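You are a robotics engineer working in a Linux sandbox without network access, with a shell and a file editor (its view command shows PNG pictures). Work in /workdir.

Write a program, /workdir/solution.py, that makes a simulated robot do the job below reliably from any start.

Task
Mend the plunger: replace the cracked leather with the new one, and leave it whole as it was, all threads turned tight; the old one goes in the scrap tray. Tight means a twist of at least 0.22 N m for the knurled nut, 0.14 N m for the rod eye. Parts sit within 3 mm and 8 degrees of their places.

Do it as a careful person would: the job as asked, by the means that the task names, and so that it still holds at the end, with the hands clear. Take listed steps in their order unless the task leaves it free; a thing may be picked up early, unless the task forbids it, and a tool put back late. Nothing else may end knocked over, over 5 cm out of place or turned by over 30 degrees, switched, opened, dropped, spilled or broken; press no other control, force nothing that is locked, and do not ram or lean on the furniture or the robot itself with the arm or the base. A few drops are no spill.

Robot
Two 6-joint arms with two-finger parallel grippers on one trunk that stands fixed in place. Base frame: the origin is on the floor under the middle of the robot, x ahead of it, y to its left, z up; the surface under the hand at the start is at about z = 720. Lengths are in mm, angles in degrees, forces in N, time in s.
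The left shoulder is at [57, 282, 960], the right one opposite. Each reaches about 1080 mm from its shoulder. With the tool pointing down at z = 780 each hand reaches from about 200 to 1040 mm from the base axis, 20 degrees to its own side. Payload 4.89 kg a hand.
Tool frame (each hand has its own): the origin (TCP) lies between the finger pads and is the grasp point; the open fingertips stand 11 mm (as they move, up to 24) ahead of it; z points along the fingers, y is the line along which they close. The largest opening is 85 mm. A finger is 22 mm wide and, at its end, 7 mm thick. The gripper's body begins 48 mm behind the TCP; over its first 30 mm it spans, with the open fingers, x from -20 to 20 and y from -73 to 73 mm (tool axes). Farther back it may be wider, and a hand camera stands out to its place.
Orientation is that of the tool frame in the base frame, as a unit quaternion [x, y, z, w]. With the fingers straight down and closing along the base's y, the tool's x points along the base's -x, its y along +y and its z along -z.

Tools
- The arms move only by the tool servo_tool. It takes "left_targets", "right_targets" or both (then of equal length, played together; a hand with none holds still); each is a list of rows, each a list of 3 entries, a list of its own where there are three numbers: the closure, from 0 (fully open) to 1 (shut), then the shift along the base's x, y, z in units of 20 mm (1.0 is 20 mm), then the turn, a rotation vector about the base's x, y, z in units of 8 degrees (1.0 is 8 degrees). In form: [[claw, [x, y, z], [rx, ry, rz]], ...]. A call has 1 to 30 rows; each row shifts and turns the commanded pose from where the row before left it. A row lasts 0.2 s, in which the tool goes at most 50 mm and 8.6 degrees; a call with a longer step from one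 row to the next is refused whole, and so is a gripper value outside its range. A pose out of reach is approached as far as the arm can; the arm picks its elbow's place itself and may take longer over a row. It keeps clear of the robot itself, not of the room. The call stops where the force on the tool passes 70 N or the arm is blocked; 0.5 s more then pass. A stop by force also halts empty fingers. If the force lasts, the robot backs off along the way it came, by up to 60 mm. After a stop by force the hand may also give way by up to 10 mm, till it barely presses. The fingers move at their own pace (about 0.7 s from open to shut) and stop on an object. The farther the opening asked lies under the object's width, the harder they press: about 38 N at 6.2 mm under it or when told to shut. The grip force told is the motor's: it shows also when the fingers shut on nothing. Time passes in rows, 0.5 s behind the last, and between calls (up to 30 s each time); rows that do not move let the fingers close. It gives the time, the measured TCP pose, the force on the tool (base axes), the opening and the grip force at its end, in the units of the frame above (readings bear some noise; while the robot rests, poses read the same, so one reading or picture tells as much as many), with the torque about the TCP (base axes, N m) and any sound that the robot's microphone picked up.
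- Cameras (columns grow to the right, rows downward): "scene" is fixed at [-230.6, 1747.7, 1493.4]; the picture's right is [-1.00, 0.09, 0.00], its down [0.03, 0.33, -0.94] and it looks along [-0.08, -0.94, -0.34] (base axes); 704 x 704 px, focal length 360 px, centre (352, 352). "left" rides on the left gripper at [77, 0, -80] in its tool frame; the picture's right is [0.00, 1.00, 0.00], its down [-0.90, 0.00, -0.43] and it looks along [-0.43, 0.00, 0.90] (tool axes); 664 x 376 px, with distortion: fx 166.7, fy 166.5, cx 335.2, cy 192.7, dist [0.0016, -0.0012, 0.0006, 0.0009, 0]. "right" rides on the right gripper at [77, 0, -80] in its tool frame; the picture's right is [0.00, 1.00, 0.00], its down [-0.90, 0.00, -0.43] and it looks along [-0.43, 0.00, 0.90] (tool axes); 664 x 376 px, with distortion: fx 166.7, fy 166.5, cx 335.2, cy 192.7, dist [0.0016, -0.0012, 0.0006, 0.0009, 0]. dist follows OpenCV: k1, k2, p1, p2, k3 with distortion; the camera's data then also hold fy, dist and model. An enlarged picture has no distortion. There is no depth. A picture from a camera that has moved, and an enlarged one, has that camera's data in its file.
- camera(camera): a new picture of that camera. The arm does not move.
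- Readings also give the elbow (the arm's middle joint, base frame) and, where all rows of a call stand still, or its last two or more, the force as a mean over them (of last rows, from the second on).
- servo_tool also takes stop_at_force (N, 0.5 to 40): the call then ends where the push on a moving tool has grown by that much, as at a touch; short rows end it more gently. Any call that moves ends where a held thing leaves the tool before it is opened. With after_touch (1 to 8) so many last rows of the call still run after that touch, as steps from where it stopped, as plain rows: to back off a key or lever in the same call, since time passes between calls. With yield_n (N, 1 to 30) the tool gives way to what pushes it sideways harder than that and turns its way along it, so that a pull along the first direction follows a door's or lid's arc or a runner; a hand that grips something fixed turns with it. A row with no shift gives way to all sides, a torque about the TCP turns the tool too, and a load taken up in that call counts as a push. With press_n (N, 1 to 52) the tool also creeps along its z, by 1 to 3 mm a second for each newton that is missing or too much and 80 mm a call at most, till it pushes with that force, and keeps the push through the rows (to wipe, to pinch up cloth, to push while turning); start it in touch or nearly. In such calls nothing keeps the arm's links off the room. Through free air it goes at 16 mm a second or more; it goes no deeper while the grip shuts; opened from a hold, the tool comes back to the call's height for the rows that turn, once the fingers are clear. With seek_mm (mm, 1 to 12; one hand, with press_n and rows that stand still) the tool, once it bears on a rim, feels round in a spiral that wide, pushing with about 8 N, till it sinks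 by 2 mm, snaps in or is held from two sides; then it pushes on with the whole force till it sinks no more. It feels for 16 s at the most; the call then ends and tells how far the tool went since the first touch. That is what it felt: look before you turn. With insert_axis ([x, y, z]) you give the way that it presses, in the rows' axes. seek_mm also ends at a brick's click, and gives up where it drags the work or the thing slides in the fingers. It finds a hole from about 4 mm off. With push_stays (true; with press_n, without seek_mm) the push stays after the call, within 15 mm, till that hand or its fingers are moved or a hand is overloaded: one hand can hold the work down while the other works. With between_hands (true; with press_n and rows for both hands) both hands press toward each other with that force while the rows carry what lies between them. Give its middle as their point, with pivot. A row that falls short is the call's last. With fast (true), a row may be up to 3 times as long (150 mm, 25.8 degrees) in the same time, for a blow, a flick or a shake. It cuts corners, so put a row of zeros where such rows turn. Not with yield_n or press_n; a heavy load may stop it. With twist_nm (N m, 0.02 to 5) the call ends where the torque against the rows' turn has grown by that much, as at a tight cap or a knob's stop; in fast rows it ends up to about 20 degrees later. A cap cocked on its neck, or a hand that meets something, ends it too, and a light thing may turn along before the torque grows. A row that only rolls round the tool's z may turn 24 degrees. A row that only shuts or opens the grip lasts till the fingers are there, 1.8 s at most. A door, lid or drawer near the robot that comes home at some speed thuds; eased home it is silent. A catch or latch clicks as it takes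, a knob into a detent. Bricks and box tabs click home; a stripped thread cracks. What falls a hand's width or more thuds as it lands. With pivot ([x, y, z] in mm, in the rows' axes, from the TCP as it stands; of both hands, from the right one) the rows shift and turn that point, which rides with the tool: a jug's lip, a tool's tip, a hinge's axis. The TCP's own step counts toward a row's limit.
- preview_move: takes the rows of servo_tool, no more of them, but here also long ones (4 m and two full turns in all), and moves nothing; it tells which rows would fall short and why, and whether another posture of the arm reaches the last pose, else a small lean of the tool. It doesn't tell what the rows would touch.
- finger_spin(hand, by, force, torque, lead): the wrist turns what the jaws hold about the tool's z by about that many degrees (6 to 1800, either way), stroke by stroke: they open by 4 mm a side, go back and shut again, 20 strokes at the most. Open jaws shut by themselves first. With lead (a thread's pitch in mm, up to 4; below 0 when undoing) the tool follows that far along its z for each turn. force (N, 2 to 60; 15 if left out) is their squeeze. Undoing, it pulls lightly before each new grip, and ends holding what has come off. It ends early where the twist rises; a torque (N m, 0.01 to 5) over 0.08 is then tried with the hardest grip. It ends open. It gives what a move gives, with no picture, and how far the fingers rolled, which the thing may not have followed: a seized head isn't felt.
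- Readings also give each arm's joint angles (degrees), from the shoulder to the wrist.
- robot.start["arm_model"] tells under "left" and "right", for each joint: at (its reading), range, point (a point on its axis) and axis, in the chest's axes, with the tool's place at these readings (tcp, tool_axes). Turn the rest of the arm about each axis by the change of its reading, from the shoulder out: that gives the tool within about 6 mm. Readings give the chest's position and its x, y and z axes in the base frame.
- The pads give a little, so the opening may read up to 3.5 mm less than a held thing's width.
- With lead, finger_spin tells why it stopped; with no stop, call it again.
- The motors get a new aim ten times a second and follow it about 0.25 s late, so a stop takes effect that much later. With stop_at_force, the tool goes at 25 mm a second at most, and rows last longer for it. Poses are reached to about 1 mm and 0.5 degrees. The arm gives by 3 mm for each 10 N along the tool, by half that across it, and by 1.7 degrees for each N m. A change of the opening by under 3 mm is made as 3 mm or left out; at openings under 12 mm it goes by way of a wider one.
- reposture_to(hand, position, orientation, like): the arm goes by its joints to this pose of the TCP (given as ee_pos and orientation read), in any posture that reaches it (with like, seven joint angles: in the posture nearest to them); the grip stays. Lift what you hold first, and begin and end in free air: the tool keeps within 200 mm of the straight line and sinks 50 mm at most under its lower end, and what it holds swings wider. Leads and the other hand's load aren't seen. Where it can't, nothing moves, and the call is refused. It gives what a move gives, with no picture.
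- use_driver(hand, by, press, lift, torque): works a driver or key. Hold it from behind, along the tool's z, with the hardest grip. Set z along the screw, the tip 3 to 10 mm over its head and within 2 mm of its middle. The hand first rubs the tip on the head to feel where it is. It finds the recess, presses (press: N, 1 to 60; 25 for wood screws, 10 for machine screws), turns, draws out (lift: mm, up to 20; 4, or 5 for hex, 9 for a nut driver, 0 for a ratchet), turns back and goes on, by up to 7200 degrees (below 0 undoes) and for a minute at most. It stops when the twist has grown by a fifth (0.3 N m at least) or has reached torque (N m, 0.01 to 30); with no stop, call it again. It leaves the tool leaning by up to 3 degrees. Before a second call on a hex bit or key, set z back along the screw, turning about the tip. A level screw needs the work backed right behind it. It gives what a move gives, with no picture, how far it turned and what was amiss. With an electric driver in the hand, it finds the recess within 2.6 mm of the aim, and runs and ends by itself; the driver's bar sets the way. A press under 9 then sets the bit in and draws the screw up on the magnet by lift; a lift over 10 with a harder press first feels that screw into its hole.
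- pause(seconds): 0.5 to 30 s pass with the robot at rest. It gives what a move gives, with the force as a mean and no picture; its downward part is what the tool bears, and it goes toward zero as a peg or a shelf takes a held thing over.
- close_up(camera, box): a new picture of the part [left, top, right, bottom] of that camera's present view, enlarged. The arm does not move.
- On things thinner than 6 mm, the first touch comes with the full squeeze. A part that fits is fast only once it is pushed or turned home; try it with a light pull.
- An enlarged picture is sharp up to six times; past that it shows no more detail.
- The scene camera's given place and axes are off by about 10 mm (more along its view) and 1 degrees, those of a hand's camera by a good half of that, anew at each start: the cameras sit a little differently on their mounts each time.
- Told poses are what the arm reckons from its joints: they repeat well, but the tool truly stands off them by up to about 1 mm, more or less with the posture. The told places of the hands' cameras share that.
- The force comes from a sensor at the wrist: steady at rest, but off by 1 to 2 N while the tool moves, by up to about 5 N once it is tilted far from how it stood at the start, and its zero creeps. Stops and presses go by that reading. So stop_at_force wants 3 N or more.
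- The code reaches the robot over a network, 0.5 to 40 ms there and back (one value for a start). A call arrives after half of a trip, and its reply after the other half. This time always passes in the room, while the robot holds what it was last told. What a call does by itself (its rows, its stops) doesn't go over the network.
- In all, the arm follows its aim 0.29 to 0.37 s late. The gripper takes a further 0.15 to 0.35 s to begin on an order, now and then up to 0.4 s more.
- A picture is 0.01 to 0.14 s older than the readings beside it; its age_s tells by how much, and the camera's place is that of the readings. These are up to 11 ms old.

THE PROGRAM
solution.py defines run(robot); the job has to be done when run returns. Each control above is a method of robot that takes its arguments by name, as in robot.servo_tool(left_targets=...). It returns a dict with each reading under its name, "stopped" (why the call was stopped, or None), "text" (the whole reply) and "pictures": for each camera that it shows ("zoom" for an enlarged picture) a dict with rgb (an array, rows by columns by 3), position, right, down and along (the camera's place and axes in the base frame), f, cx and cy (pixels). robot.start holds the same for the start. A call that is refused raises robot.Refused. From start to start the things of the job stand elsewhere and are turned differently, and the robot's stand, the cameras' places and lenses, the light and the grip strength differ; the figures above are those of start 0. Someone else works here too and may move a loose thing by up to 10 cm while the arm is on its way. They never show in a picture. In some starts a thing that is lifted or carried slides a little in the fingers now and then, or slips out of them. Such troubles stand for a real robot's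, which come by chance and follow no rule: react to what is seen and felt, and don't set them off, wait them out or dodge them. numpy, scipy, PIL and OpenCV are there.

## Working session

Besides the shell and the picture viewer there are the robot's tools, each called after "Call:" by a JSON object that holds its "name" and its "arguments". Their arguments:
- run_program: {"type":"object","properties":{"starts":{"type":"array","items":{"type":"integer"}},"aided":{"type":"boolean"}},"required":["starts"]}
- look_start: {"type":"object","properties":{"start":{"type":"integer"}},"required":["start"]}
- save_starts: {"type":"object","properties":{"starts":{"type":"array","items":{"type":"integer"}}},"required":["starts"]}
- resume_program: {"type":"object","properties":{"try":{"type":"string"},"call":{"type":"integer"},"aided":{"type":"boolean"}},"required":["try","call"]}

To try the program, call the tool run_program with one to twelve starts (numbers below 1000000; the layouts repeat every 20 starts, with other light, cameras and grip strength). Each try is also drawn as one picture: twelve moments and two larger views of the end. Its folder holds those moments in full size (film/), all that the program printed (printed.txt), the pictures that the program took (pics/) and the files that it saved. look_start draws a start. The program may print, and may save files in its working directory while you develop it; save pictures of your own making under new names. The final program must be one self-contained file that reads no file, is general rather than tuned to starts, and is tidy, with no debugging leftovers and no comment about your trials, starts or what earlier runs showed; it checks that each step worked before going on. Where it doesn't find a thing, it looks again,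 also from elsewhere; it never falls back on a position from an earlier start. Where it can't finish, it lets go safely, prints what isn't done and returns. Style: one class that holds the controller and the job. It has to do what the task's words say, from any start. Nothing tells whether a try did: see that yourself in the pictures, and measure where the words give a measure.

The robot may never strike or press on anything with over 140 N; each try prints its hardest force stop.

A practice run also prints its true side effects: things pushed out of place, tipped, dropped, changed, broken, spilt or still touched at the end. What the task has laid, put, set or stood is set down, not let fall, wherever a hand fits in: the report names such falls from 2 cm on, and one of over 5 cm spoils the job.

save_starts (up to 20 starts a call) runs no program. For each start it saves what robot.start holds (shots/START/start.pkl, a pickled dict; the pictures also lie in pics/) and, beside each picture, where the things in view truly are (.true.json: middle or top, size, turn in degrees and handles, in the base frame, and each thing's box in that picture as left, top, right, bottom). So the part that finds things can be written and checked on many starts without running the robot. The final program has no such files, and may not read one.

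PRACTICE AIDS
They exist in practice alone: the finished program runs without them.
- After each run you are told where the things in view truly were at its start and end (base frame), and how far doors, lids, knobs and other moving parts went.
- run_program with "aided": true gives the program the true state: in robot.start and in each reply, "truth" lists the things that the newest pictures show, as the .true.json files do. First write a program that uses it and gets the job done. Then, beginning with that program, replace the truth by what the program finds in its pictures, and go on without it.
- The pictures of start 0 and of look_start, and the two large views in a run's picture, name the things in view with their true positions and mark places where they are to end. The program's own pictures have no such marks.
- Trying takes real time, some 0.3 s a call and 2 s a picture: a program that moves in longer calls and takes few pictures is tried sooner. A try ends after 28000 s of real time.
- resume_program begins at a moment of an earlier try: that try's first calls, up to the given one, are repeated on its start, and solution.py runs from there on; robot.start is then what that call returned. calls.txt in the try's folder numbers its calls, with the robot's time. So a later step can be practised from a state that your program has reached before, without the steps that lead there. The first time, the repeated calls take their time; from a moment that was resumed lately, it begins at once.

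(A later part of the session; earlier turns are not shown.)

```bash
cd /workdir && cat dev/p2_vision.py
```

```text
# ---------------------------------------------------------------- pictures

SLIDING = np.diag([8.0, 8, 0, 0, 0, 0.2])
ON_ROD = np.diag([0.4, 0.4, 6, 0.003, 0.003, 0.2])
LOOSE = np.diag([8.0, 8, 4, 0.15, 0.15, 0.2])
MOUNT_PLAY = (6, 6, 6, 0.012, 0.012, 0.012)


def make_view(picture, mount):
    """A picture without distortion; mount is the camera's shift and turn from where it is told to be."""
    lens = np.array([[picture["f"], 0, picture["cx"]], [0, picture.get("fy", picture["f"]), picture["cy"]], [0, 0, 1.0]])
    rgb = picture["rgb"].astype(np.float32)
    if picture.get("dist") is not None:
        maps = cv2.initUndistortRectifyMap(lens, np.array(picture["dist"], float), None, lens, rgb.shape[1::-1], cv2.CV_32F)
        rgb = cv2.remap(rgb, *maps, cv2.INTER_LINEAR, borderMode=cv2.BORDER_REPLICATE)
    log = cv2.GaussianBlur(np.log(rgb + 12), (0, 0), 0.8)
    axes = np.column_stack([picture["right"], picture["down"], picture["along"]])
    return SimpleNamespace(
        log=log, tone=np.dstack([log.mean(2), log[..., 0] - log[..., 1], log[..., 1] - log[..., 2]]),
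        hidden=np.zeros(rgb.shape[:2], np.uint8), shape=rgb.shape[:2], lens=lens, mount=mount,
        told_axes=Rotation.from_matrix(axes).as_matrix(), told_eye=np.array(picture["position"], float))


def camera_pose(view):
    return (view.told_eye + view.told_axes @ view.mount[:3],
            view.told_axes @ Rotation.from_rotvec(view.mount[3:]).as_matrix())


def project(view, points):
    eye, axes = camera_pose(view)
    seen = (points - eye) @ axes @ view.lens.T
    return np.clip(np.where(seen[..., 2:] > 1, seen[..., :2] / np.maximum(seen[..., 2:], 1), -1e4), -1e4, 1e4)


def pixels_per_mm(view, place):
    eye, axes = camera_pose(view)
    return view.lens[0, 0] / max((place - eye) @ axes[:, 2], 20)


def sample(image, pixels):
    """The image's values at a table of pixels."""
    pixels = pixels.astype(np.float32)
    return cv2.remap(image, pixels[..., 0], pixels[..., 1], cv2.INTER_LINEAR, borderMode=cv2.BORDER_REPLICATE)


def hide(view, points):
    """Mark what lies behind the hull of these points."""
    cv2.fillConvexPoly(view.hidden, cv2.convexHull(project(view, points).astype(np.int32)), 1)


def shown(view, pixels):
    """Which pixels lie in the picture and not behind the hand."""
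    inner = np.clip(pixels, 3, np.array(view.shape[::-1]) - 5)
    return np.all(inner == pixels, axis=-1) & (view.hidden[inner[..., 1].astype(int), inner[..., 0].astype(int)] == 0)


def seen_from_above(view, points):
    eye = camera_pose(view)[0]
    return eye[2] - points[..., 2] > 0.6 * apart(points, eye) + 40


def in_sight(view, points, things):
    free = shown(view, project(view, points))
    rays = unit(camera_pose(view)[0] - points)
    for thing in things:
        way = middle(thing) - points
        near = free & (np.linalg.norm(np.cross(way, rays), axis=1) < thing.kind.size)
        steps = points[near, None] + rays[near, None] * np.geomspace(0.8, 130, 36)[:, None]
        steps = (steps - thing.place) @ thing.axes
        free[near] = ~np.any([piece.contains(steps) for piece in thing.kind.pieces], axis=(0, 2))
    return free


def visible_edges(view, group, others):
    """Points on the rims and outlines of some bodies that the view shows, and the edges' directions."""
    eye, points, tangents = camera_pose(view)[0], [], []
    for thing in group:
        for piece in thing.kind.pieces:
            rim, along = piece.edges((eye - thing.place) @ thing.axes)
            points.append(rim @ thing.axes.T + thing.place)
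            tangents.append(along @ thing.axes.T)
    points, tangents = np.vstack(points), np.vstack(tangents)
    free = in_sight(view, points, [*group, *others])
    return points[free], tangents[free]


def best_shift(view, scale, pixels, normals, reach):
    """The shift in pixels, of up to reach mm, at which an outline lies best on the picture's edges."""
    shrink = min(1.0, 1.0 / scale)
    small = cv2.resize(view.log, None, fx=shrink, fy=shrink, interpolation=cv2.INTER_AREA)
    small = cv2.GaussianBlur(small, (0, 0), 0.7)
    gx, gy = (cv2.Sobel(small, cv2.CV_32F, *way, scale=1 / 8) for way in ((1, 0), (0, 1)))
    strength = (gx * gx + gy * gy).sum(2) + 0.07 ** 2
    field = np.dstack([(gx * gx - gy * gy).sum(2), 2 * (gx * gy).sum(2)]) / strength[..., None]
    span = np.arange(-np.ceil(reach * scale * shrink), np.ceil(reach * scale * shrink) + 1)
    shifts = grid(span, span).reshape(-1, 2)
    met = sample(field, (pixels + 0.5) * shrink - 0.5 + shifts[:, None])
    doubled = np.c_[normals[:, 0] ** 2 - normals[:, 1] ** 2, 2 * normals[:, 0] * normals[:, 1]]
    return shifts[np.argmax((met * doubled).sum((1, 2)))] / shrink


def nearest_edges(view, pixels, normals, reach):
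    """For each point, how far along its normal the likeliest edge lies, and how clear it is."""
    steps = np.linspace(-1.5 * reach - 2, 1.5 * reach + 2, 41)
    pitch = steps[1] - steps[0]
    line = pixels[:, None] + normals[:, None] * steps[:, None]
    aside = normals[:, None, ::-1] * [1.5, -1.5]
    profile = sum(sample(view.log, line + k * aside) for k in (-1, 0, 1)) / 3
    rise = np.linalg.norm(profile[:, 2:] - profile[:, :-2], axis=2) / (2 * pitch)
    left, mid, right = rise[:, :-2], rise[:, 1:-1], rise[:, 2:]
    offset = steps[2:-2] + pitch * 0.5 * (left - right) / np.minimum(left - 2 * mid + right, -1e-9)
    clear = np.where((mid > left) & (mid >= right), mid ** 2 / (mid ** 2 + 0.04 ** 2), 0)
    best = np.argmax(np.sqrt(clear * mid) * np.exp(-0.5 * (steps[2:-2] / reach) ** 2), axis=1)
    rows = np.arange(len(best))
    clear = clear[rows, best]
    return np.where(clear > 0, offset[rows, best], 0), clear


def fit(views, group, freedom, reach, others=(), mount_play=np.zeros(6)):
    """Move some bodies as one till their edges lie on those of the pictures; give the share that do.

    freedom: columns of (shift, turn) that they may make, each as long as is likely.
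    mount_play: the same for the camera on its mount, which is then corrected in place.
    """
    basis = np.zeros((12, freedom.shape[1] + 6))
    basis[:6, :-6], basis[6:, -6:] = freedom, np.diag(mount_play)
    moved, lead = np.zeros(basis.shape[1]), group[0]
    for step, radius in enumerate((2.0, 2.0, 1.5, 1.0, 0.7, 0.5, 0.4, 0.4)):
        if step in (0, 1, 4):
            outlines = [visible_edges(view, group, others) for view in views]
            inward = np.linalg.inv(lead.axes).T
            outlines = [((points - lead.place) @ inward, along @ inward) for points, along in outlines]
        rows, misses, weights, hits = [], [], [], []
        for view, (points, along) in zip(views, outlines):
            if len(points) < 30:
                continue
            points, scale = points @ lead.axes.T + lead.place, pixels_per_mm(view, middle(lead))
            pixels = project(view, points)
            normals = unit(project(view, points + 0.1 * along @ lead.axes.T) - pixels)[:, ::-1] * [1, -1]
            shift = best_shift(view, scale, pixels, normals, reach) if step == 0 else np.zeros(2)
            offset, clear = nearest_edges(view, pixels + shift, normals, max(radius * scale, 1.2))
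            eye, axes = camera_pose(view)
            seen = (points - eye) @ axes
            slope = np.c_[normals, -(normals * seen[:, :2]).sum(1) / seen[:, 2]] * view.lens[0, 0] / seen[:, 2:]
            pull = slope @ axes.T
            rows.append(np.c_[pull, np.cross(points - lead.place, pull), -slope, np.cross(slope, seen)] / scale)
            misses.append((offset + normals @ shift) / scale)
            weights.append(clear)
            hits.append(clear * np.exp(-0.5 * (offset / max(0.4 * scale, 1.0)) ** 2))
        if not rows:
            return 0.0
        rows, misses, clear = np.vstack(rows) @ basis, np.concatenate(misses), np.concatenate(weights)
        weights = clear
        for _ in range(5):
            change = np.linalg.solve(rows.T @ (rows * weights[:, None]) + np.eye(len(moved)),
                                     rows.T @ (misses * weights) - moved)
            weights = clear / (1 + ((misses - rows @ change) / (0.5 * radius)) ** 2)
        moved += change
        change = basis @ change
        move_rigidly(group, change[:3], Rotation.from_rotvec(change[3:6]).as_matrix())
        views[0].mount += change[6:]
    return float(np.concatenate(hits).mean())


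def likeness(tones, name):
    """How well these tones, less the bench's, suit a thing: from 0 to 1."""
    return np.exp(-0.5 * (((tones - KINDS[name].colour) / KINDS[name].spread) ** 2).sum(-1))


def colour_match(view, thing, others, wood):
    """How well the picture's colour suits a thing where it should show, be it in shade or glare."""
    points = surface(thing)
    points = points[in_sight(view, points, [thing, *others])]
    if len(points) < 20:
        return 0.0
    pixels = project(view, points)
    pixels += 0.1 * (pixels.mean(0) - pixels)
    tone = np.median(sample(view.tone, pixels[None])[0], axis=0) - wood
    tone[0] = (tone[0] + thing.kind.colour[0]) / 2
    return float(likeness(tone, thing.name))


def wood_tone(view, bench):
    """The tone of the bench top in a picture from above."""
    pixels = project(view, bench)
    tones = sample(view.tone, pixels)[shown(view, pixels) & (np.abs(bench[..., 1]) < 400)]
    warm = (np.abs(tones[:, 1] - 0.33) < 0.2) & (np.abs(tones[:, 2] - 0.5) < 0.24)
    return np.median(tones[warm] if warm.sum() > 50 else view.tone.reshape(-1, 3), axis=0)


def bare_wood(view, wood):
    """1 where a picture shows a patch of wood, else 0. Paper in the shade has its hue, but is darker."""
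    tone = cv2.blur(view.tone, (5, 5)) - wood
    like = np.all(np.abs(tone - [0, 0, 0.02]) < [0.8, 0.14, 0.19], axis=2) & (tone @ [1, 3, 1.5] > -0.42)
    return cv2.morphologyEx(like.astype(np.uint8), cv2.MORPH_OPEN, np.ones((9, 9), np.uint8))


def coloured_spots(view, name, wood, plane, allowed, count):
    """The likeliest places of a thing in a level grid of points, by a patch of its colour and size."""
    pitch = plane[1, 0, 0] - plane[0, 0, 0]
    pixels = project(view, plane)
    like = likeness(sample(view.tone, pixels) - wood, name).astype(np.float32) * shown(view, pixels)
    radius = min(KINDS[name].size, 60) / pitch
    score = (cv2.GaussianBlur(like, (0, 0), 0.6 * radius) - cv2.GaussianBlur(like, (0, 0), 1.8 * radius)) * allowed
    spots = []
    while len(spots) < count and score.max() > 0.03:
        spots.append(plane.reshape(-1, 3)[score.argmax()])
        score[apart(plane, spots[-1]) < 2 * radius * pitch] = 0
    return spots
```

```bash
cd /workdir && sed -n 1,420p dev/p3_job.py
```

```text
# ---------------------------------------------------------------- the job

BENCH_HEIGHT, BOARD_HEIGHT = 720.0, 10.0
ABOVE_LEATHER = (FOLLOWER, NUT, DISC, WEIGHT, EYE)
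THREAD_TURNS = 6
BENCH, ROD = "bench", "rod"
REST = {"left": np.array([430.0, 330, 1150, 0, 0]), "right": np.array([430.0, -330, 1150, 0, 0])}
SPACE_RANGES = np.arange(272, 1092, 4), np.arange(-728, 732, 4), BENCH_HEIGHT + np.arange(-8, 292, 4)
BLOCKED = 50.0
FAIR_FIT, GOOD_FIT = 0.45, 0.62
EMPTY_GRIP = 7.5


class PlungerJob:
    """The controller of both arms, which work in turn, and the steps of the job."""

    def __init__(self, robot):
        self.robot, self.state = robot, robot.start
        self.arms = [make_arm(side, robot.start) for side in ("right", "left")]
        self.bench = BENCH_HEIGHT
        self.things, self.seen_in, self.tight = {}, {}, set()
        self.hold = self.board = self.ring_heading = None
        self.zero = np.zeros(6)
        self.taken = np.zeros((0, 3))
        self.space = grid(*(steps[2::5] for steps in SPACE_RANGES))
        self.empty = np.zeros(self.space.shape[:3], bool)
        for arm in self.arms:
            self.arm = arm
            self.note_empty(self.masked(make_view(robot.start["pictures"][arm.side], arm.mount)))

    # ------------------------------------------------------------ readings and moves

    def read(self, name):
        return np.array(self.state[f"{self.arm.side}_{name}"], float)

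    def tool_axes(self):
        return Rotation.from_quat(self.read("orientation")).as_matrix()

    def pose(self):
        axes = self.tool_axes()
        rough = bearing_of(self.arm, self.read("joint angles"))
        bearing = rough + off_multiple(heading(axes[:, 1]) - 90 - rough, 360)
        return np.r_[self.read("ee_pos"), bearing, np.degrees(np.arctan2(axes[2, 0], -axes[2, 2]))]

    def load(self):
        """Force and torque on the tool, less what was read before the last grip."""
        return np.r_[self.read("ft_force"), self.read("moment")] - self.zero

    def room(self, way):
        """How far the wrist can still roll: anticlockwise from above if way is 1, clockwise if -1."""
        roll = self.read("joint angles")[-1] * np.sign(self.arm.axes[5, 2])
        return np.abs(self.arm.range[5]).min() - 7 - way * roll

    def send(self, steps, **options):
        """Play steps of (shift, turn) and tell whether they were stopped. A held part is kept track of."""
        rows = [[self.arm.claw, (step[:3] / 20).tolist(), (step[3:] / 8).tolist()] for step in np.array(steps, float)]
        for first in range(0, len(rows), 30):
            self.state = self.robot.servo_tool(**{self.arm.side + "_targets": rows[first:first + 30]}, **options)
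            if self.hold:
                hold, thing = self.hold, self.things[self.hold.name]
                thing.place, thing.axes = self.read("ee_pos") + self.tool_axes() @ hold.place, self.tool_axes() @ hold.axes
                if self.read("opening") < hold.width - EMPTY_GRIP or "left the tool" in (self.state["stopped"] or ""):
                    self.hold = None
                    raise InterruptedError(f"the {hold.name} slipped out of the fingers")
            if self.state["stopped"]:
                return True
        return False

    def glide(self, goal, exact=False):
        """Go straight to a pose through free air."""
        start = self.pose()
        change = goal - start
        count = int(max(np.linalg.norm(change[:3]) / (28 if self.hold else 45), np.linalg.norm(change[3:]) / 8)) + 1
        path = np.linspace(start, goal, count + 1)
        axes = np.concatenate([[self.tool_axes()], frames(path[1:])])
        turns = Rotation.from_matrix(axes[1:] @ axes[:-1].transpose(0, 2, 1)).as_rotvec(degrees=True)
        stopped = self.send(np.c_[np.diff(path[:, :3], axis=0), turns])
        miss = np.abs(self.pose() - goal).max()
        if stopped or miss > 6:
            raise InterruptedError(f"the {self.arm.side} hand did not get where it was sent")
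        if exact and miss > 0.6:
            self.glide(goal)

    def travel(self, goal):
        """Go to a pose straight, or by way of the lowest level at which the way is clear."""
        start, ways = self.pose(), []
        narrow, wide = sorted([self.read("opening"), self.hold.width if self.hold else 85 * (1 - self.arm.claw)])
        for level in min(start[2], goal[2]) + np.arange(0, 391, 30):
            corners = np.array([start, start, goal, goal])
            corners[1:3, 2] = np.maximum(corners[1:3, 2], level)
            legs = zip(corners, corners[1:])
            path = np.vstack([np.linspace(p, q, int(np.abs(q - p).max() / 12) + 1) for p, q in legs])
            costs = self.crowding(self.arm, path, narrow, wide, carried=self.hold, margin=2)
            away = np.minimum(np.abs(path - start).max(1), np.abs(path - goal).max(1))
            ways.append((np.max(costs[away > 20], initial=0), level, corners))
            if ways[-1][0] < 0.2:
                break
        crowded, _, corners = min(ways, key=lambda way: way[0] + 0.002 * way[1])
        if crowded >= BLOCKED:
            raise InterruptedError(f"the {self.arm.side} hand has no free way")
        for corner in corners[1:]:
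            if np.abs(corner - self.pose()).max() > 2:
                self.glide(corner)

    def sink(self, depth, beyond=0.0, tight_at=np.inf):
        """Go down by feel, slowly at the end and where it is tight; tell whether something was touched."""
        marks, end = [0.0], max(depth, 0) + beyond
        while marks[-1] < end:
            marks.append(marks[-1] + (1.5 if depth - marks[-1] < 9 else 2 if abs(tight_at - marks[-1]) < 9 else 5))
        steps = np.diff(np.minimum(marks, end))
        return self.send([[0, 0, -step, 0, 0, 0] for step in steps], stop_at_force=3.5)

    def rise(self, height):
        """Go up by feel."""
        count = int(height / 5) + 1
        if height > 1 and self.send([[0, 0, height / count, 0, 0, 0]] * count, stop_at_force=12):
            raise InterruptedError("something holds the hand down")

    def roll(self, degrees, lead=0.0, pace=23.5, still=0, **options):
        """Turn about the vertical, rising by lead for each turn anticlockwise; tell whether it was stopped."""
        count = int(abs(degrees) / pace) + 1
        step = np.array([0, 0, lead / 360, 0, 0, 1]) * degrees / count
        return self.send([step] * count + [np.zeros(6)] * still, **options)

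    def open_to(self, opening):
        self.hold, self.arm.claw = None, float(np.clip(1 - opening / 85, 0, 1))
        self.send([np.zeros(6)])

    def grip(self, thing, width):
        """Shut the fingers on a thing that lies between them; on a leather less hard, as it squashes."""
        self.zero += self.load()
        self.open_to(width - 9 if thing.name in (OLD, NEW) else 0)
        if not -EMPTY_GRIP < self.read("opening") - width < 5:
            self.open_to(width + 18)
            raise InterruptedError(f"the fingers missed the {thing.name}")
        self.hold = self.in_tool(thing, self.read("ee_pos"), self.tool_axes(), width)
        self.hold.place[1] -= middle(self.hold)[1]

    @staticmethod
    def in_tool(thing, tcp, axes, width):
        """A thing as a hand in this pose holds it."""
        hold = body(thing.name, (thing.place - tcp) @ axes, axes.T @ thing.axes)
        hold.width = width
        return hold

    def use(self, arm):
        """Make this the working arm, with the other at rest and the plunger measured by its camera."""
        if arm is not self.arm:
            self.travel(REST[self.arm.side])
            self.arm = arm
            if arm.rod is not None:
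                self.adopt(arm.rod)
        if arm.rod is None:
            self.calibrate()

    # ------------------------------------------------------------ room to move

    def obstacles(self, arm, skip):
        """Points on known things, on whatever else stands on the bench, and on the resting arm."""
        solid = np.logical_and.accumulate(~self.empty, axis=2)
        front_edge = int(np.median(self.empty[:, :, 0].argmax(0)))
        solid[:front_edge + 3] = False
        for thing in self.things.values():
            solid[apart(self.space[:, :, 0], thing.place) < thing.kind.size + 25] = False
        inner = np.all([np.roll(solid, step, axis) for step in (-1, 1) for axis in range(3)], axis=0)
        points = [self.space[solid & ~inner & (self.space[..., 2] > self.bench + 10)], self.taken]
        points += [surface(thing) for name, thing in self.things.items() if name != skip]
        if self.board is not None:
            top = grid(*[np.arange(-70, 71, 7)] * 2, [0]).reshape(-1, 3)
            points.append(self.board + top[np.linalg.norm(top, axis=1) < 72])
        other = self.arms[arm is self.arms[0]]
        rest = REST[other.side]
        spine = np.vstack([postures(other, rest[None])[1][0], rest[:3] + np.outer([30, 80], UP)])
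        points.append((spine[:, None] + 65 * unit(grid(*[(-1, 0, 1)] * 3).reshape(-1, 3))).reshape(-1, 3))
        return np.vstack(points)

    def crowding(self, arm, poses, narrow, wide, skip=None, carried=None, margin=1):
        """For each pose: 0 with room all round, more near things, BLOCKED or more where it cannot be taken."""
        tree = cKDTree(self.obstacles(arm, carried.name if carried else skip))
        spare, links = postures(arm, poses)
        boxes, costs = hand_boxes(narrow, wide), np.full(len(poses), np.inf)
        wanted = margin * np.array([room for _, _, room in boxes] + [25, 12])
        for k in np.flatnonzero(spare > 4):
            tcp, axes = poses[k, :3], frames(poses[k])
            near = np.vstack([tree.data[tree.query_ball_point(tcp - 50 * axes[:, 2], 150)] - tcp, [[0, 0, 999]]]) @ axes
            folded = np.c_[near[:, 0], np.abs(near[:, 1]), near[:, 2]]
            gaps = [min(box_gaps(folded, low, high), (box_corners(low, high) @ axes[2]).min() + tcp[2] - self.bench)
                    for low, high, _ in boxes]
            gaps += [tree.query(links[k], distance_upper_bound=100)[0].min() - 50, np.inf]
            if carried:
                skin = carried.kind.skin
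                gaps[-1] = box_gaps((near - carried.place) @ carried.axes, skin.min(0), skin.max(0))
            costs[k] = (np.maximum(1 - np.array(gaps) / wanted, 0) ** 2).sum() + BLOCKED * (min(gaps) < 0.3)
        return costs + 0.3 * np.maximum(1 - spare / 20, 0) ** 2

    def free_spot(self, name):
        """A place on the bench near the stand, with room round it."""
        stand = self.things[STAND].place
        spots = stand + grid(np.arange(-280, 41, 20), np.arange(-280, 281, 20), [0]).reshape(-1, 3)
        points = self.obstacles(self.arm, name)
        room = cKDTree(points[points[:, 2] < self.bench + 200, :2]).query(spots[:, :2])[0]
        return spots[np.argmin(apart(spots, stand) + 0.4 * spots[:, 0] + 8 * np.maximum(85 - room, 0))]

    # ------------------------------------------------------------ seeing

    def masked(self, view):
        """Mark the fingers and what they hold in a view."""
        tcp, axes, opening = self.read("ee_pos"), self.tool_axes(), float(self.read("opening"))
        for (low, high, _), ahead in zip(hand_boxes(opening, opening), (2, 4, 18)):
            corners = box_corners(np.subtract(low, 2), np.add(high, (2, 2, ahead)))
            for side in (-1, 1):
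                hide(view, corners * [1, side, 1] @ axes.T + tcp)
        if self.hold:
            hide(view, surface(self.things[self.hold.name]))
        return view

    def note_empty(self, view):
        """Take the bench's tone from a view. Where wood shows, the space before it is empty."""
        self.arm.wood = wood_tone(view, self.space[:, :, 0])
        pixels = project(view, self.space.reshape(-1, self.space.shape[2], 3))
        wood = (sample(bare_wood(view, self.arm.wood), pixels) > 0) & shown(view, pixels)
        self.empty |= wood.reshape(self.empty.shape) & seen_from_above(view, self.space)

    def overview(self):
        side = self.arm.side
        view = self.masked(make_view(self.robot.camera(camera=side)["pictures"][side], self.arm.mount))
        self.note_empty(view)
        return view

    def close_up(self, group, margin):
        """An enlarged picture of some bodies, or None if they are not in view."""
        arm, axes = self.arm, self.tool_axes()
        camera = SimpleNamespace(told_eye=self.read("ee_pos") + axes @ arm.camera_place, told_axes=axes @ arm.camera_axes,
                                 lens=arm.lens, mount=arm.mount)
        pixels = project(camera, np.vstack([surface(thing) for thing in group]))
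        size, centre = np.array(arm.shape[::-1]), np.median(pixels, axis=0)
        if np.any(centre < 5) or np.any(centre > size - 5):
            return None
        margin *= pixels_per_mm(camera, middle(group[0]))
        box = np.clip([pixels.min(0) - margin, pixels.max(0) + margin], 0, size)
        reply = self.robot.close_up(camera=arm.side, box=[int(edge) for edge in box.ravel()])
        return make_view(reply["pictures"]["zoom"], arm.mount)

    def look_at(self, target, elevation, distance, bearing):
        """Aim the camera at a point from about this bearing; tell whether there is room for that."""
        poses = grid([0], [0], [0], bearing + np.arange(-180, 181, 20), [elevation - 65]).reshape(-1, 5)
        poses[:, :3] = target - frames(poses) @ (self.arm.camera_place + distance * self.arm.camera_axes[:, 2])
        costs = self.crowding(self.arm, poses, 85, 85) + 0.01 * np.abs(poses[:, 3] - bearing)
        if costs.min() < BLOCKED:
            self.arm.claw = 0.0
            self.travel(poses[costs.argmin()])
        return costs.min() < BLOCKED

    def around_rod(self, thing, within=6.0):
        stand = self.things.get(STAND)
        return (stand is not None and thing.kind.seat > 0 and apart(thing.place, stand.place) < within
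                and thing.place[2] > stand.place[2] + 45)

    def lies_on(self, name, place):
        """Whether a place is over the stand's base or the tray."""
        thing = self.things.get(name)
        return thing is not None and np.all(np.abs((place - thing.place) @ thing.axes)[:2] < thing.kind.skin.max(0)[:2])

    def resting(self, name, spot, ways):
        """A thing at a spot in each of these attitudes, on whatever may be under it there."""
        floors = [self.bench]
        if KINDS[name].seat:
            floors = [self.bench + 24 * self.lies_on(STAND, spot) + 4 * self.lies_on(TRAY, spot)]
        if name == NEW or self.board is not None and apart(spot, self.board) < 70:
            floors.append(self.bench + BOARD_HEIGHT)
        return [laid(name, axes, np.r_[spot[:2], floor]) for floor in floors for axes in ways]

    def match(self, views, guess, reach):
        """Fit a guess to the views and tell how well it suits them."""
        others = [thing for name, thing in self.things.items() if name != guess.name]
        if self.around_rod(guess):
            share = fit(views, [guess], ON_ROD, reach, others) * self.around_rod(guess, 5.0)
        else:
            share = fit(views, [guess], SLIDING, reach, others)
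            if guess.kind.seat and 0.25 < share < GOOD_FIT:
                leaning = body(guess.name, guess.place, guess.axes)
                better = fit(views, [leaning], LOOSE, 4, others) - 0.15
                if better > share and lowest(leaning) > self.bench - 4:
                    guess.place, guess.axes, share = leaning.place, leaning.axes, better
        return share * (colour_match(views[-1], guess, others, self.arm.wood) > 0.02)

    def best_guess(self, guesses, reach, earlier=()):
        """Photograph the place of some guesses and give the one that suits it, if any does."""
        view = self.close_up(guesses, reach + 4)
        if view is None:
            return None
        views = [*earlier, self.masked(view)]
        scores = [self.match(views, guess, reach) - 0.06 * (slant(guess.axes) > 12) for guess in guesses]
        if max(scores) < FAIR_FIT:
            return None
        self.seen_in[guesses[0].name] = view
        return guesses[int(np.argmax(scores))]

    def attitudes(self, name):
        """The ways in which a thing may have come to rest."""
        part = KINDS[name]
        ways = [turn(UP, yaw) for yaw in range(0, part.period or 1, 20)]
        if part.seat:
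            whole = part.sided or name == OLD
            ways += [turn(UP, yaw) @ turn(LEFT, 90) for yaw in range(0, 360 if whole else 180, 24)]
            ways += [turn(AHEAD, 180)] * (whole and not part.period)
        return ways

    def recognise(self, name):
        """Look for a thing from where the hand is: at its last place or on the rod, then by its colour."""
        known, part, found = self.things.get(name), KINDS[name], None
        if known and self.around_rod(known, 70):
            self.check_stand()
            heights = np.arange(part.seat, KINDS[STAND].height, THREAD_TURNS * part.pitch or 12)
            ways = [turn(UP, heading(known.axes[:, 0]) + yaw) for yaw in range(0, part.period or 1, 30)]
            stand = self.things[STAND].place
            found = self.best_guess([body(name, stand + UP * z, axes) for z in heights for axes in ways], 7)
        elif known and lowest(known) < self.bench + 40:
            found = self.best_guess(self.resting(name, middle(known), [squared(known.axes)]), 15)
        if found:
            return found
        view = self.overview()
        plane = grid(*SPACE_RANGES[:2], [self.bench + min(part.height / 2, 20)])[:, :, 0]
        bench = cv2.morphologyEx(np.uint8(self.empty[:, :, 0]), cv2.MORPH_CLOSE, np.ones((9, 9)))
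        allowed = np.kron(bench, np.ones((5, 5))) * seen_from_above(view, plane)
        for spot in coloured_spots(view, name, self.arm.wood, plane, allowed, 3):
            found = self.best_guess(self.resting(name, spot, self.attitudes(name)), 20)
            if found:
                return found
        return None

    def adopt(self, found):
        """Take a thing's place as known. What is on the rod goes with the stand."""
        if found.name == STAND and STAND in self.things:
            group = self.plunger()
            return move_rigidly(group, found.place - group[0].place, found.axes @ group[0].axes.T)
        if self.around_rod(found):
            seat = self.things[STAND].place + UP * found.kind.seat
            found.place = seat if found.place[2] < seat[2] + 4 else np.r_[seat[:2], found.place[2]]
            found.axes = turn(UP, heading(found.axes[:, 0]))
        if found.name == NEW and abs(lowest(found) - self.bench - BOARD_HEIGHT) < 3:
            self.board = np.r_[found.place[:2], self.bench + BOARD_HEIGHT]
        self.things[found.name] = found

    def plunger(self):
        held = self.hold and self.things[self.hold.name]
        return [self.things[STAND]] + [thing for thing in self.things.values() if self.around_rod(thing) and thing is not held]

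    def viewpoints(self, name):
        """Bring the camera to one view after another: of a thing's last place, then of the whole bench."""
        known, views = self.things.get(name), []
        if known and self.around_rod(known, 70):
            target = self.things[STAND].place + 95 * UP
            views += [(target, 42, 250, bearing) for bearing in (0, 100, -100)]
        else:
            yield
        if known:
            target = np.r_[known.place[:2], self.bench]
            views += [(target, 60, 260, 0), (target, 70, 440, 0), (target, 60, 300, 120), (target, 60, 300, -120)]
        views += [(np.array([x, y, self.bench]), 70, 440, 0) for y in (0, -280, 280) for x in (720, 520)]
        for view in views:
            if self.look_at(*view):
                yield

    def find(self, name):
        """Look for a thing till it is seen, with the other hand too."""
        for arm in sorted(self.arms, key=lambda arm: arm is not self.arm):
            if arm is not self.arm and STAND in self.things:
                self.use(arm)
            for _ in self.viewpoints(name):
                found = self.recognise(name)
                if found:
                    return self.adopt(found)
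        raise RuntimeError(f"the {name} is nowhere to be seen")

    def calibrate(self):
        """Find the plunger's place and the camera's seat on the hand together, from several sides."""
        group, views = self.plunger(), []
        for view in ((68, 330, 0), (60, 240, 110), (85, 260, -110), (42, 250, 0)):
            if self.look_at(group[0].place + 95 * UP, *view):
                self.overview()
                views.append(self.masked(self.close_up(group, 20)))
        for reach in (20, 3):
            share = fit(views, group, np.diag([20, 20, 10, 0, 0, 0.1]), reach, mount_play=MOUNT_PLAY)
        if len(views) < 3 or share < FAIR_FIT:
            self.arm.mount[:] = 0
            raise InterruptedError("the plunger could not be measured")
        if abs(group[0].place[2] - self.bench) < 4:
            move_rigidly(group, UP * (self.bench - group[0].place[2]), np.eye(3))
            fit(views, group, SLIDING, 3, mount_play=MOUNT_PLAY)
        self.bench = group[0].place[2]
        self.arm.rod = body(STAND, group[0].place, group[0].axes)

    def check_stand(self):
        """Make sure that the stand is still where it was measured."""
        found = self.recognise(STAND)
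        if found and apart(found.place, self.things[STAND].place) > 3.5:
            self.adopt(found)
            for arm in self.arms:
                arm.rod = None

    def check_tray(self):
        """See where the tray is now."""
        found = self.recognise(TRAY)
        if not found:
            raise InterruptedError("the tray is not where it was seen")
        self.adopt(found)

    def check_hold(self):
        """See whether the held part has slid in the fingers. The dark eye does not show well enough for that."""
        thing, axes, width = self.things[self.hold.name], self.tool_axes(), self.hold.width
        if thing.name == EYE:
            return
        squash = axes @ np.diag([1, self.read("opening") / width, 1]) @ axes.T
        guess = body(thing.name, thing.place, squash @ thing.axes)
        freedom = np.kron(np.eye(2), axes) * [5, 0.5, 8, 0.003, 0.15, 0.003]
        share = fit([self.close_up([guess], 16)], [guess], freedom, 12)
        guess.axes = Rotation.from_matrix(np.linalg.solve(squash, guess.axes)).as_matrix()
        slid = np.linalg.norm(surface(guess) - surface(thing), axis=1).max()
```

```bash
cd /workdir && sed -n 421,900p dev/p3_job.py
```

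```text
        if share > GOOD_FIT and slid > 4:
            thing.place, thing.axes = guess.place, guess.axes
            self.hold = self.in_tool(thing, self.read("ee_pos"), axes, width)

    # ------------------------------------------------------------ choosing grips

    @staticmethod
    def grasp(thing, bearing, angle):
        """The pose that grips a thing at this angle to its axis, and the width between the fingers."""
        part, foot, axis = thing.kind, thing.place, thing.axes[:, 2]
        if axis[2] < -0.5:
            foot, axis = foot + axis * part.height, -axis
        lean = np.degrees(np.arctan2(axis @ turn(UP, bearing)[:, 0], axis[2]))
        pose = np.array([0, 0, 0, bearing, lean + angle])
        axes, height = frames(pose), part.grip if abs(lean) < 30 else part.height / 4
        width = np.ptp(surface(thing)[part.skin[:, 2] > height] @ axes[:, 1])
        aside = -7 * np.clip(angle / 30, -1, 1)
        point = foot + axis * (height + (11 - abs(aside)) * abs(np.sin(np.radians(angle))))
        pose[:3] = point - axes @ [aside, 0, fingertip(width)]
        corner = pose[2] + fingertip(width) * axes[2, 2] - 11 * abs(axes[2, 0])
        pose[2] += max(lowest(thing) + 2 - corner, 0)
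        return pose, width

    def descent(self, arm, poses, top, width, name):
        """The worst crowding for a hand that comes down from a height to each of these poses."""
        above = np.c_[poses[:, :2], np.broadcast_to(top, len(poses)), poses[:, 3:]]
        return self.crowding(arm, np.vstack([poses, above]), width, width + 18, name).reshape(2, -1).max(0)

    def clear_height(self, place):
        """The height that fingertips or a carried part must keep at a place to be clear of all parts."""
        near_rod = apart(place, self.things[STAND].place) < 50
        return self.bench + (KINDS[STAND].height + 10 if near_rod else KINDS[EYE].height)

    def destination(self, name, goal):
        """Where the foot of a part first comes to rest."""
        if goal == ROD:
            return self.things[STAND].place + UP * (KINDS[name].seat + THREAD_TURNS * KINDS[name].pitch)
        return self.things[TRAY].place + 4 * UP if goal == TRAY else self.free_spot(name)

    @staticmethod
    def releases(hold, tilt, spot, bearings):
        """Poses that rest a held part squarely on a spot, at about this tilt."""
        axis = frames(np.array([0, 0, 0, 0, tilt])) @ hold.axes[:, 2]
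        tilt -= off_multiple(np.degrees(np.arctan2(axis[0], axis[2])), 90)
        axes = frames(np.array([0, 0, 0, 0, tilt]))
        level = body(hold.name, axes @ hold.place, axes @ hold.axes)
        foot = np.r_[middle(level)[:2], lowest(level)]
        return np.array([[*(spot - turn(UP, bearing) @ foot), bearing, tilt] for bearing in bearings])

    def best_release(self, arm, hold, tilt, goal, spot, bearing):
        """The pose with most room in which to set a held part down, and how crowded it is."""
        bearings, screwed = np.arange(-240, 241, 15), goal == ROD and hold.kind.pitch
        if screwed and hold.kind.period:
            ring = heading(frames(np.array([0, 0, 0, 0, tilt])) @ hold.axes[:, 0])
            bearings = self.ring_heading - ring + np.arange(-540, 541, hold.kind.period)
        poses = self.releases(hold, tilt, spot, bearings)
        top = poses[:, 2] + self.clear_height(spot) + 15 - spot[2]
        costs = np.max([self.descent(arm, poses + [0, 0, 3, -turned, 0], top, hold.width, hold.name)
                        for turned in ((0, 90) if screwed else (0,))], axis=0)
        costs += 0.0006 * np.abs(bearings - bearing)
        return costs.min(), poses[costs.argmin()]

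    def plan(self, name, goal):
        """The best arm, bearing and angle with which to take a part to its goal, and the tilt to end with."""
        thing, spot, plans = self.things[name], self.destination(name, goal), []
        tipped = abs(thing.axes[2, 2]) < np.cos(np.radians(12))
        first = heading(thing.axes[:, 2]) if tipped else heading(thing.axes[:, 0]) + 90
        bearings = first + np.arange(-540, 541, 180 if tipped or thing.kind.period else 15)
        bearings = bearings[np.abs(bearings) < 250]
        screwed = thing.kind.pitch and self.around_rod(thing)
        overturned = thing.kind.sided and thing.axes[2, 2] < -0.5
        angles = (0,) if screwed or thing.kind.pitch and goal == ROD else (0, 17, -17, 35, -35, 48, -48)
        for arm in self.arms:
            now = self.pose()[3] if arm is self.arm else 0
            for angle in angles[-2:] if overturned else angles:
                poses, widths = map(np.array, zip(*(self.grasp(thing, bearing, angle) for bearing in bearings)))
                costs = self.descent(arm, poses, self.hover_height(thing) + 20, widths[0], name)
                costs += BLOCKED * (np.abs(poses[:, 4]) > 60)
                costs += 0.0006 * np.abs(bearings - now) + 0.001 * bearings * bool(screwed)
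                best = costs.argmin()
                if costs[best] < BLOCKED:
                    tilt = angle - 90 * np.sign(angle) * overturned
                    hold = self.in_tool(thing, poses[best, :3], frames(poses[best]), widths[best])
                    cost = costs[best] + self.best_release(arm, hold, tilt, goal, spot, bearings[best])[0]
                    cost += 0.004 * abs(angle) + 0.6 * (arm is not self.arm)
                    plans.append(SimpleNamespace(cost=cost, arm=arm, bearing=bearings[best], angle=angle, tilt=tilt))
        return min((plan for plan in plans if plan.cost < BLOCKED), key=lambda plan: plan.cost, default=None)

    # ------------------------------------------------------------ threads

    def comes_free(self):
        """Pull lightly at the held part; tell whether it follows."""
        self.send([[0, 0, 4, 0, 0, 0]] + [np.zeros(6)] * 3)
        free = self.load()[2] > -3.5
        if not free:
            self.send([[0, 0, -4, 0, 0, 0]])
        return free

    def regrip(self, way, turns, slack):
        """Let go of a part that is this many turns up its thread, roll back and grip it again.

        The jaws may meet the eye's ring up to slack degrees askew and turn it on; that is given.
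        """
        thing, width = self.things[self.hold.name], self.hold.width
        part, back, gained = thing.kind, self.room(-way), 0.0
        if part.period:
            whole = (back + slack) // part.period * part.period
            back, gained = min(back, whole), max(whole - back, 0)
        goal = self.pose()[3] - way * back
        thing.place = self.things[STAND].place + UP * (part.seat + part.pitch * np.clip(turns, 0, THREAD_TURNS))
        thing.axes = turn(UP, goal + 90 if part.period else 0)
        self.open_to(max(width + 12, 42))
        self.roll(goal - self.pose()[3])
        self.glide(self.grasp(thing, goal, 0)[0] + [0, 0, 1.5 * (way < 0), 0, 0])
        self.grip(thing, width)
        return gained

    def unscrew(self):
        """Turn the held part up its thread till it comes free."""
        thing = self.things[self.hold.name]
        turns = (thing.place[2] - self.bench - thing.kind.seat) / thing.kind.pitch
        self.tight.discard(thing.name)
        for _ in range(2 * THREAD_TURNS):
            stroke = self.room(1)
            if self.roll(stroke, thing.kind.pitch, twist_nm=1.2):
                raise InterruptedError(f"the {thing.name} will not turn")
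            turns += stroke / 360
            if turns > THREAD_TURNS - 0.5 and self.comes_free():
                return
            turns += self.regrip(1, turns, 25) / 360
        raise InterruptedError(f"the {thing.name} does not come off its thread")

    def start_thread(self):
        """Press the held part on its thread and turn till a pull shows that it has caught; give the turn."""
        for _ in range(3):
            thing, stroke = self.things[self.hold.name], min(90, self.room(-1))
            self.send([[0, 0, -2.5, 0, 0, 0]])
            pivot = (thing.place - self.read("ee_pos")).tolist()
            cocked = self.roll(-stroke, thing.kind.pitch, pace=8, pivot=pivot, twist_nm=0.25)
            self.send([[0, 0, 2.5, 0, 0, 0]])
            if not cocked and not self.comes_free():
                return stroke
            if cocked or self.room(-1) < 30:
                break
            self.sink(4, 6)
        raise InterruptedError(f"the {self.hold.name} does not catch on its thread")

    def screw_down(self):
        """Run the held part down its thread and turn it tight."""
        name, part = self.hold.name, self.hold.kind
        left = 360 * THREAD_TURNS - self.start_thread()
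        left -= self.regrip(-1, left / 360, 25)
        while left > -540:
            if self.room(-1) < 20:
                left -= self.regrip(-1, left / 360, 25 if left > 90 else 0)
            before = self.pose()[3]
            if left > 60:
                snug = self.roll(-min(self.room(-1), left - 45), part.pitch, twist_nm=0.2)
            else:
                snug = self.roll(-min(self.room(-1), 75), part.pitch, pace=3, twist_nm=0.1)
            tight = snug and self.tighten()
            left -= before - self.pose()[3]
            if tight and left > 270:
                raise InterruptedError(f"the {name} jams before it is home")
            if tight:
                return self.tight.add(name)
        raise InterruptedError(f"the {name} does not get tight")

    def tighten(self):
        """Turn on in small steps, reading the twist at rest; tell whether the thread is well past tight."""
        needed, twists = self.hold.kind.twist, [0.0]
        while len(twists) < 30 and self.room(-1) > 2:
            self.roll(-3 if twists[-1] < needed else -1.5, still=2)
            twists.append(self.load()[5])
            if twists[-1] > 2.4 * needed or len(twists) > 5 and max(twists[-4:]) < 0.4 * needed:
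                break
        return twists[-1] > (1.5 if len(twists) == 30 else 2.4) * needed

    # ------------------------------------------------------------ taking and putting

    def hover_height(self, thing):
        """The height of the TCP from which the hand comes down on a thing."""
        return max(surface(thing)[:, 2].max(), self.clear_height(thing.place) - 10) + 45

    def take(self, name, plan):
        """Grip a part, free it from its thread and lift it clear."""
        self.use(plan.arm)
        thing = self.things[name]
        pose, width = self.grasp(thing, plan.bearing, plan.angle)
        level = self.hover_height(thing)
        self.arm.claw = float(np.clip(1 - max(width + 18, 42) / 85, 0, 1))
        self.travel(np.r_[pose[:2], level, pose[3:]])
        was = middle(thing)
        if self.around_rod(thing):
            self.check_stand()
        else:
            thing = self.best_guess(self.resting(name, was, [thing.axes]), 10, [self.seen_in[name]])
        if thing is None or apart(middle(thing), was) > 15:
            raise InterruptedError(f"the {name} is not where it was seen")
        self.adopt(thing)
        pose, width = self.grasp(thing, plan.bearing, plan.angle)
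        self.glide(np.r_[pose[:2], level - 8, pose[3:]], exact=True)
        if self.sink(self.pose()[2] - pose[2]):
            raise InterruptedError(f"the fingers met something beside the {name}")
        self.grip(thing, width)
        if self.around_rod(thing) and thing.kind.pitch:
            self.unscrew()
        self.lift()
        self.check_hold()

    def lift(self):
        """Raise the held part off the rod, or off what it rests on."""
        thing = self.things[self.hold.name]
        self.rise(self.clear_height(thing.place) - lowest(thing) if self.around_rod(thing) else 12)

    def put(self, goal, tilt):
        """Carry the held part to its goal, lower it till it rests, screw it down if need be and let go."""
        name = self.hold.name
        spot = self.destination(name, goal)
        crowded, pose = self.best_release(self.arm, self.hold, tilt, goal, spot, self.pose()[3])
        if crowded >= BLOCKED:
            raise InterruptedError(f"there is no room to set the {name} down")
        above = np.array([0, 0, self.clear_height(spot) + 15 - spot[2], 0, 0])
        self.travel(pose + above)
        self.check_hold()
        if goal == ROD:
            self.check_stand()
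        elif goal == TRAY:
            self.check_tray()
        spot = spot if goal == BENCH else self.destination(name, goal)
        pose = self.releases(self.hold, tilt, spot, [pose[3]])[0]
        if apart(pose, self.pose()) > 15:
            self.travel(pose + above)
        self.glide(pose + above - [0, 0, 4, 0, 0], exact=True)
        self.lower(spot, goal == ROD)
        if goal == ROD and KINDS[name].pitch:
            self.screw_down()
        self.release()

    def lower(self, spot, on_rod):
        """Lower the held part till it rests at a spot's height, feeling for the rod where it catches."""
        thing = self.things[self.hold.name]
        tip = self.bench + KINDS[STAND].height - 3 if on_rod else np.inf
        for _ in range(4):
            if not self.sink(lowest(thing) - spot[2], 12, tight_at=lowest(thing) - tip):
                continue
            if lowest(thing) > spot[2] + 6:
                self.check_hold()
            if lowest(thing) < spot[2] + 6:
                return
            if not on_rod:
                self.taken = np.vstack([self.taken, spot])
                break
            self.send([np.zeros(6)] * 3, press_n=6, seek_mm=6, insert_axis=[0, 0, -1])
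            self.send([[0, 0, 3.5, 0, 0, 0]])
        raise InterruptedError(f"the {thing.name} does not go down to its place")

    def release(self):
        """Open the fingers and draw the hand up clear."""
        thing = self.things[self.hold.name]
        self.open_to(max(self.hold.width + 14, 42))
        self.rise(self.hover_height(thing) - self.pose()[2])

    def let_go(self):
        """After trouble: set down what is still held, and bring the open hand up clear."""
        if not self.hold:
            self.open_to(max(self.read("opening"), 42))
            return self.rise(self.clear_height(self.pose()) + 45 - self.pose()[2])
        thing = self.things[self.hold.name]
        if thing.kind.pitch and self.around_rod(thing) and not self.comes_free():
            return self.release()
        try:
            self.lift()
            self.put(BENCH, self.pose()[4])
        finally:
            if self.hold:
                self.sink(lowest(thing) - self.bench, 10)
                self.release()

    def is_at(self, thing, goal):
        if goal == ROD:
            seated = self.around_rod(thing) and thing.place[2] < self.bench + thing.kind.seat + 1
            return seated and (thing.name in self.tight or not thing.kind.pitch)
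        if goal == TRAY:
            return self.lies_on(TRAY, middle(thing)) and lowest(thing) < self.bench + 10
        return slant(thing.axes) < 12 and apart(thing.place, self.things[STAND].place) > 100

    def persist(self, step, *arguments):
        """Repeat a step till it tells that its aim is reached."""
        for _ in range(10):
            try:
                if step(*arguments):
                    return
            except (InterruptedError, self.robot.Refused) as trouble:
                print(f"Trying again: {trouble}.")
                try:
                    self.let_go()
                except (InterruptedError, self.robot.Refused) as trouble:
                    print(f"Then {trouble}.")
        raise RuntimeError("it has been tried too often")

    def bring(self, name, goal):
        """Look where a part is; tell whether that is its goal, and if not, move it there or toward it."""
        self.use(self.arm)
        self.find(name)
        thing = self.things[name]
        if self.is_at(thing, goal):
            return True
        if name == EYE and self.ring_heading is None:
            self.ring_heading = heading(thing.axes[:, 0])
        if goal == TRAY:
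            self.find(TRAY)
        for aim in (goal, BENCH) if slant(thing.axes) < 12 or goal == TRAY else (BENCH,):
            plan = self.plan(name, aim)
            if plan:
                self.take(name, plan)
                self.put(aim, plan.tilt)
                return False
        raise RuntimeError(f"no hand can get at the {name}")

    # ------------------------------------------------------------ the whole

    def survey(self):
        """Rest one arm, and find the plunger, the tray and the new leather."""
        self.arm = self.arms[1]
        self.travel(REST[self.arm.side])
        self.find(STAND)
        stand = self.things[STAND]
        for name in (OLD, *ABOVE_LEATHER):
            self.things[name] = body(name, stand.place + UP * KINDS[name].seat, stand.axes)
        self.calibrate()
        self.look_at(stand.place, 68, 440, 0)
        self.find(TRAY)
        self.find(NEW)
        return True

    def mend(self):
        steps = [(name, BENCH) for name in reversed(ABOVE_LEATHER)] + [(OLD, TRAY)]
        steps += [(name, ROD) for name in (NEW, *ABOVE_LEATHER)] + [(OLD, TRAY)]
        try:
            self.persist(self.survey)
            while steps:
                self.persist(self.bring, *steps[0])
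                steps.pop(0)
            print("The plunger is mended, and the old leather lies in the scrap tray.")
        except RuntimeError as reason:
            print(f"Giving up: {reason}. Not done:", "; ".join(f"{name} to the {goal}" for name, goal in steps))
        try:
            self.travel(REST[self.arm.side])
        except (InterruptedError, self.robot.Refused) as trouble:
            print(f"The hand stays where it is: {trouble}.")


def run(robot):
    PlungerJob(robot).mend()
```

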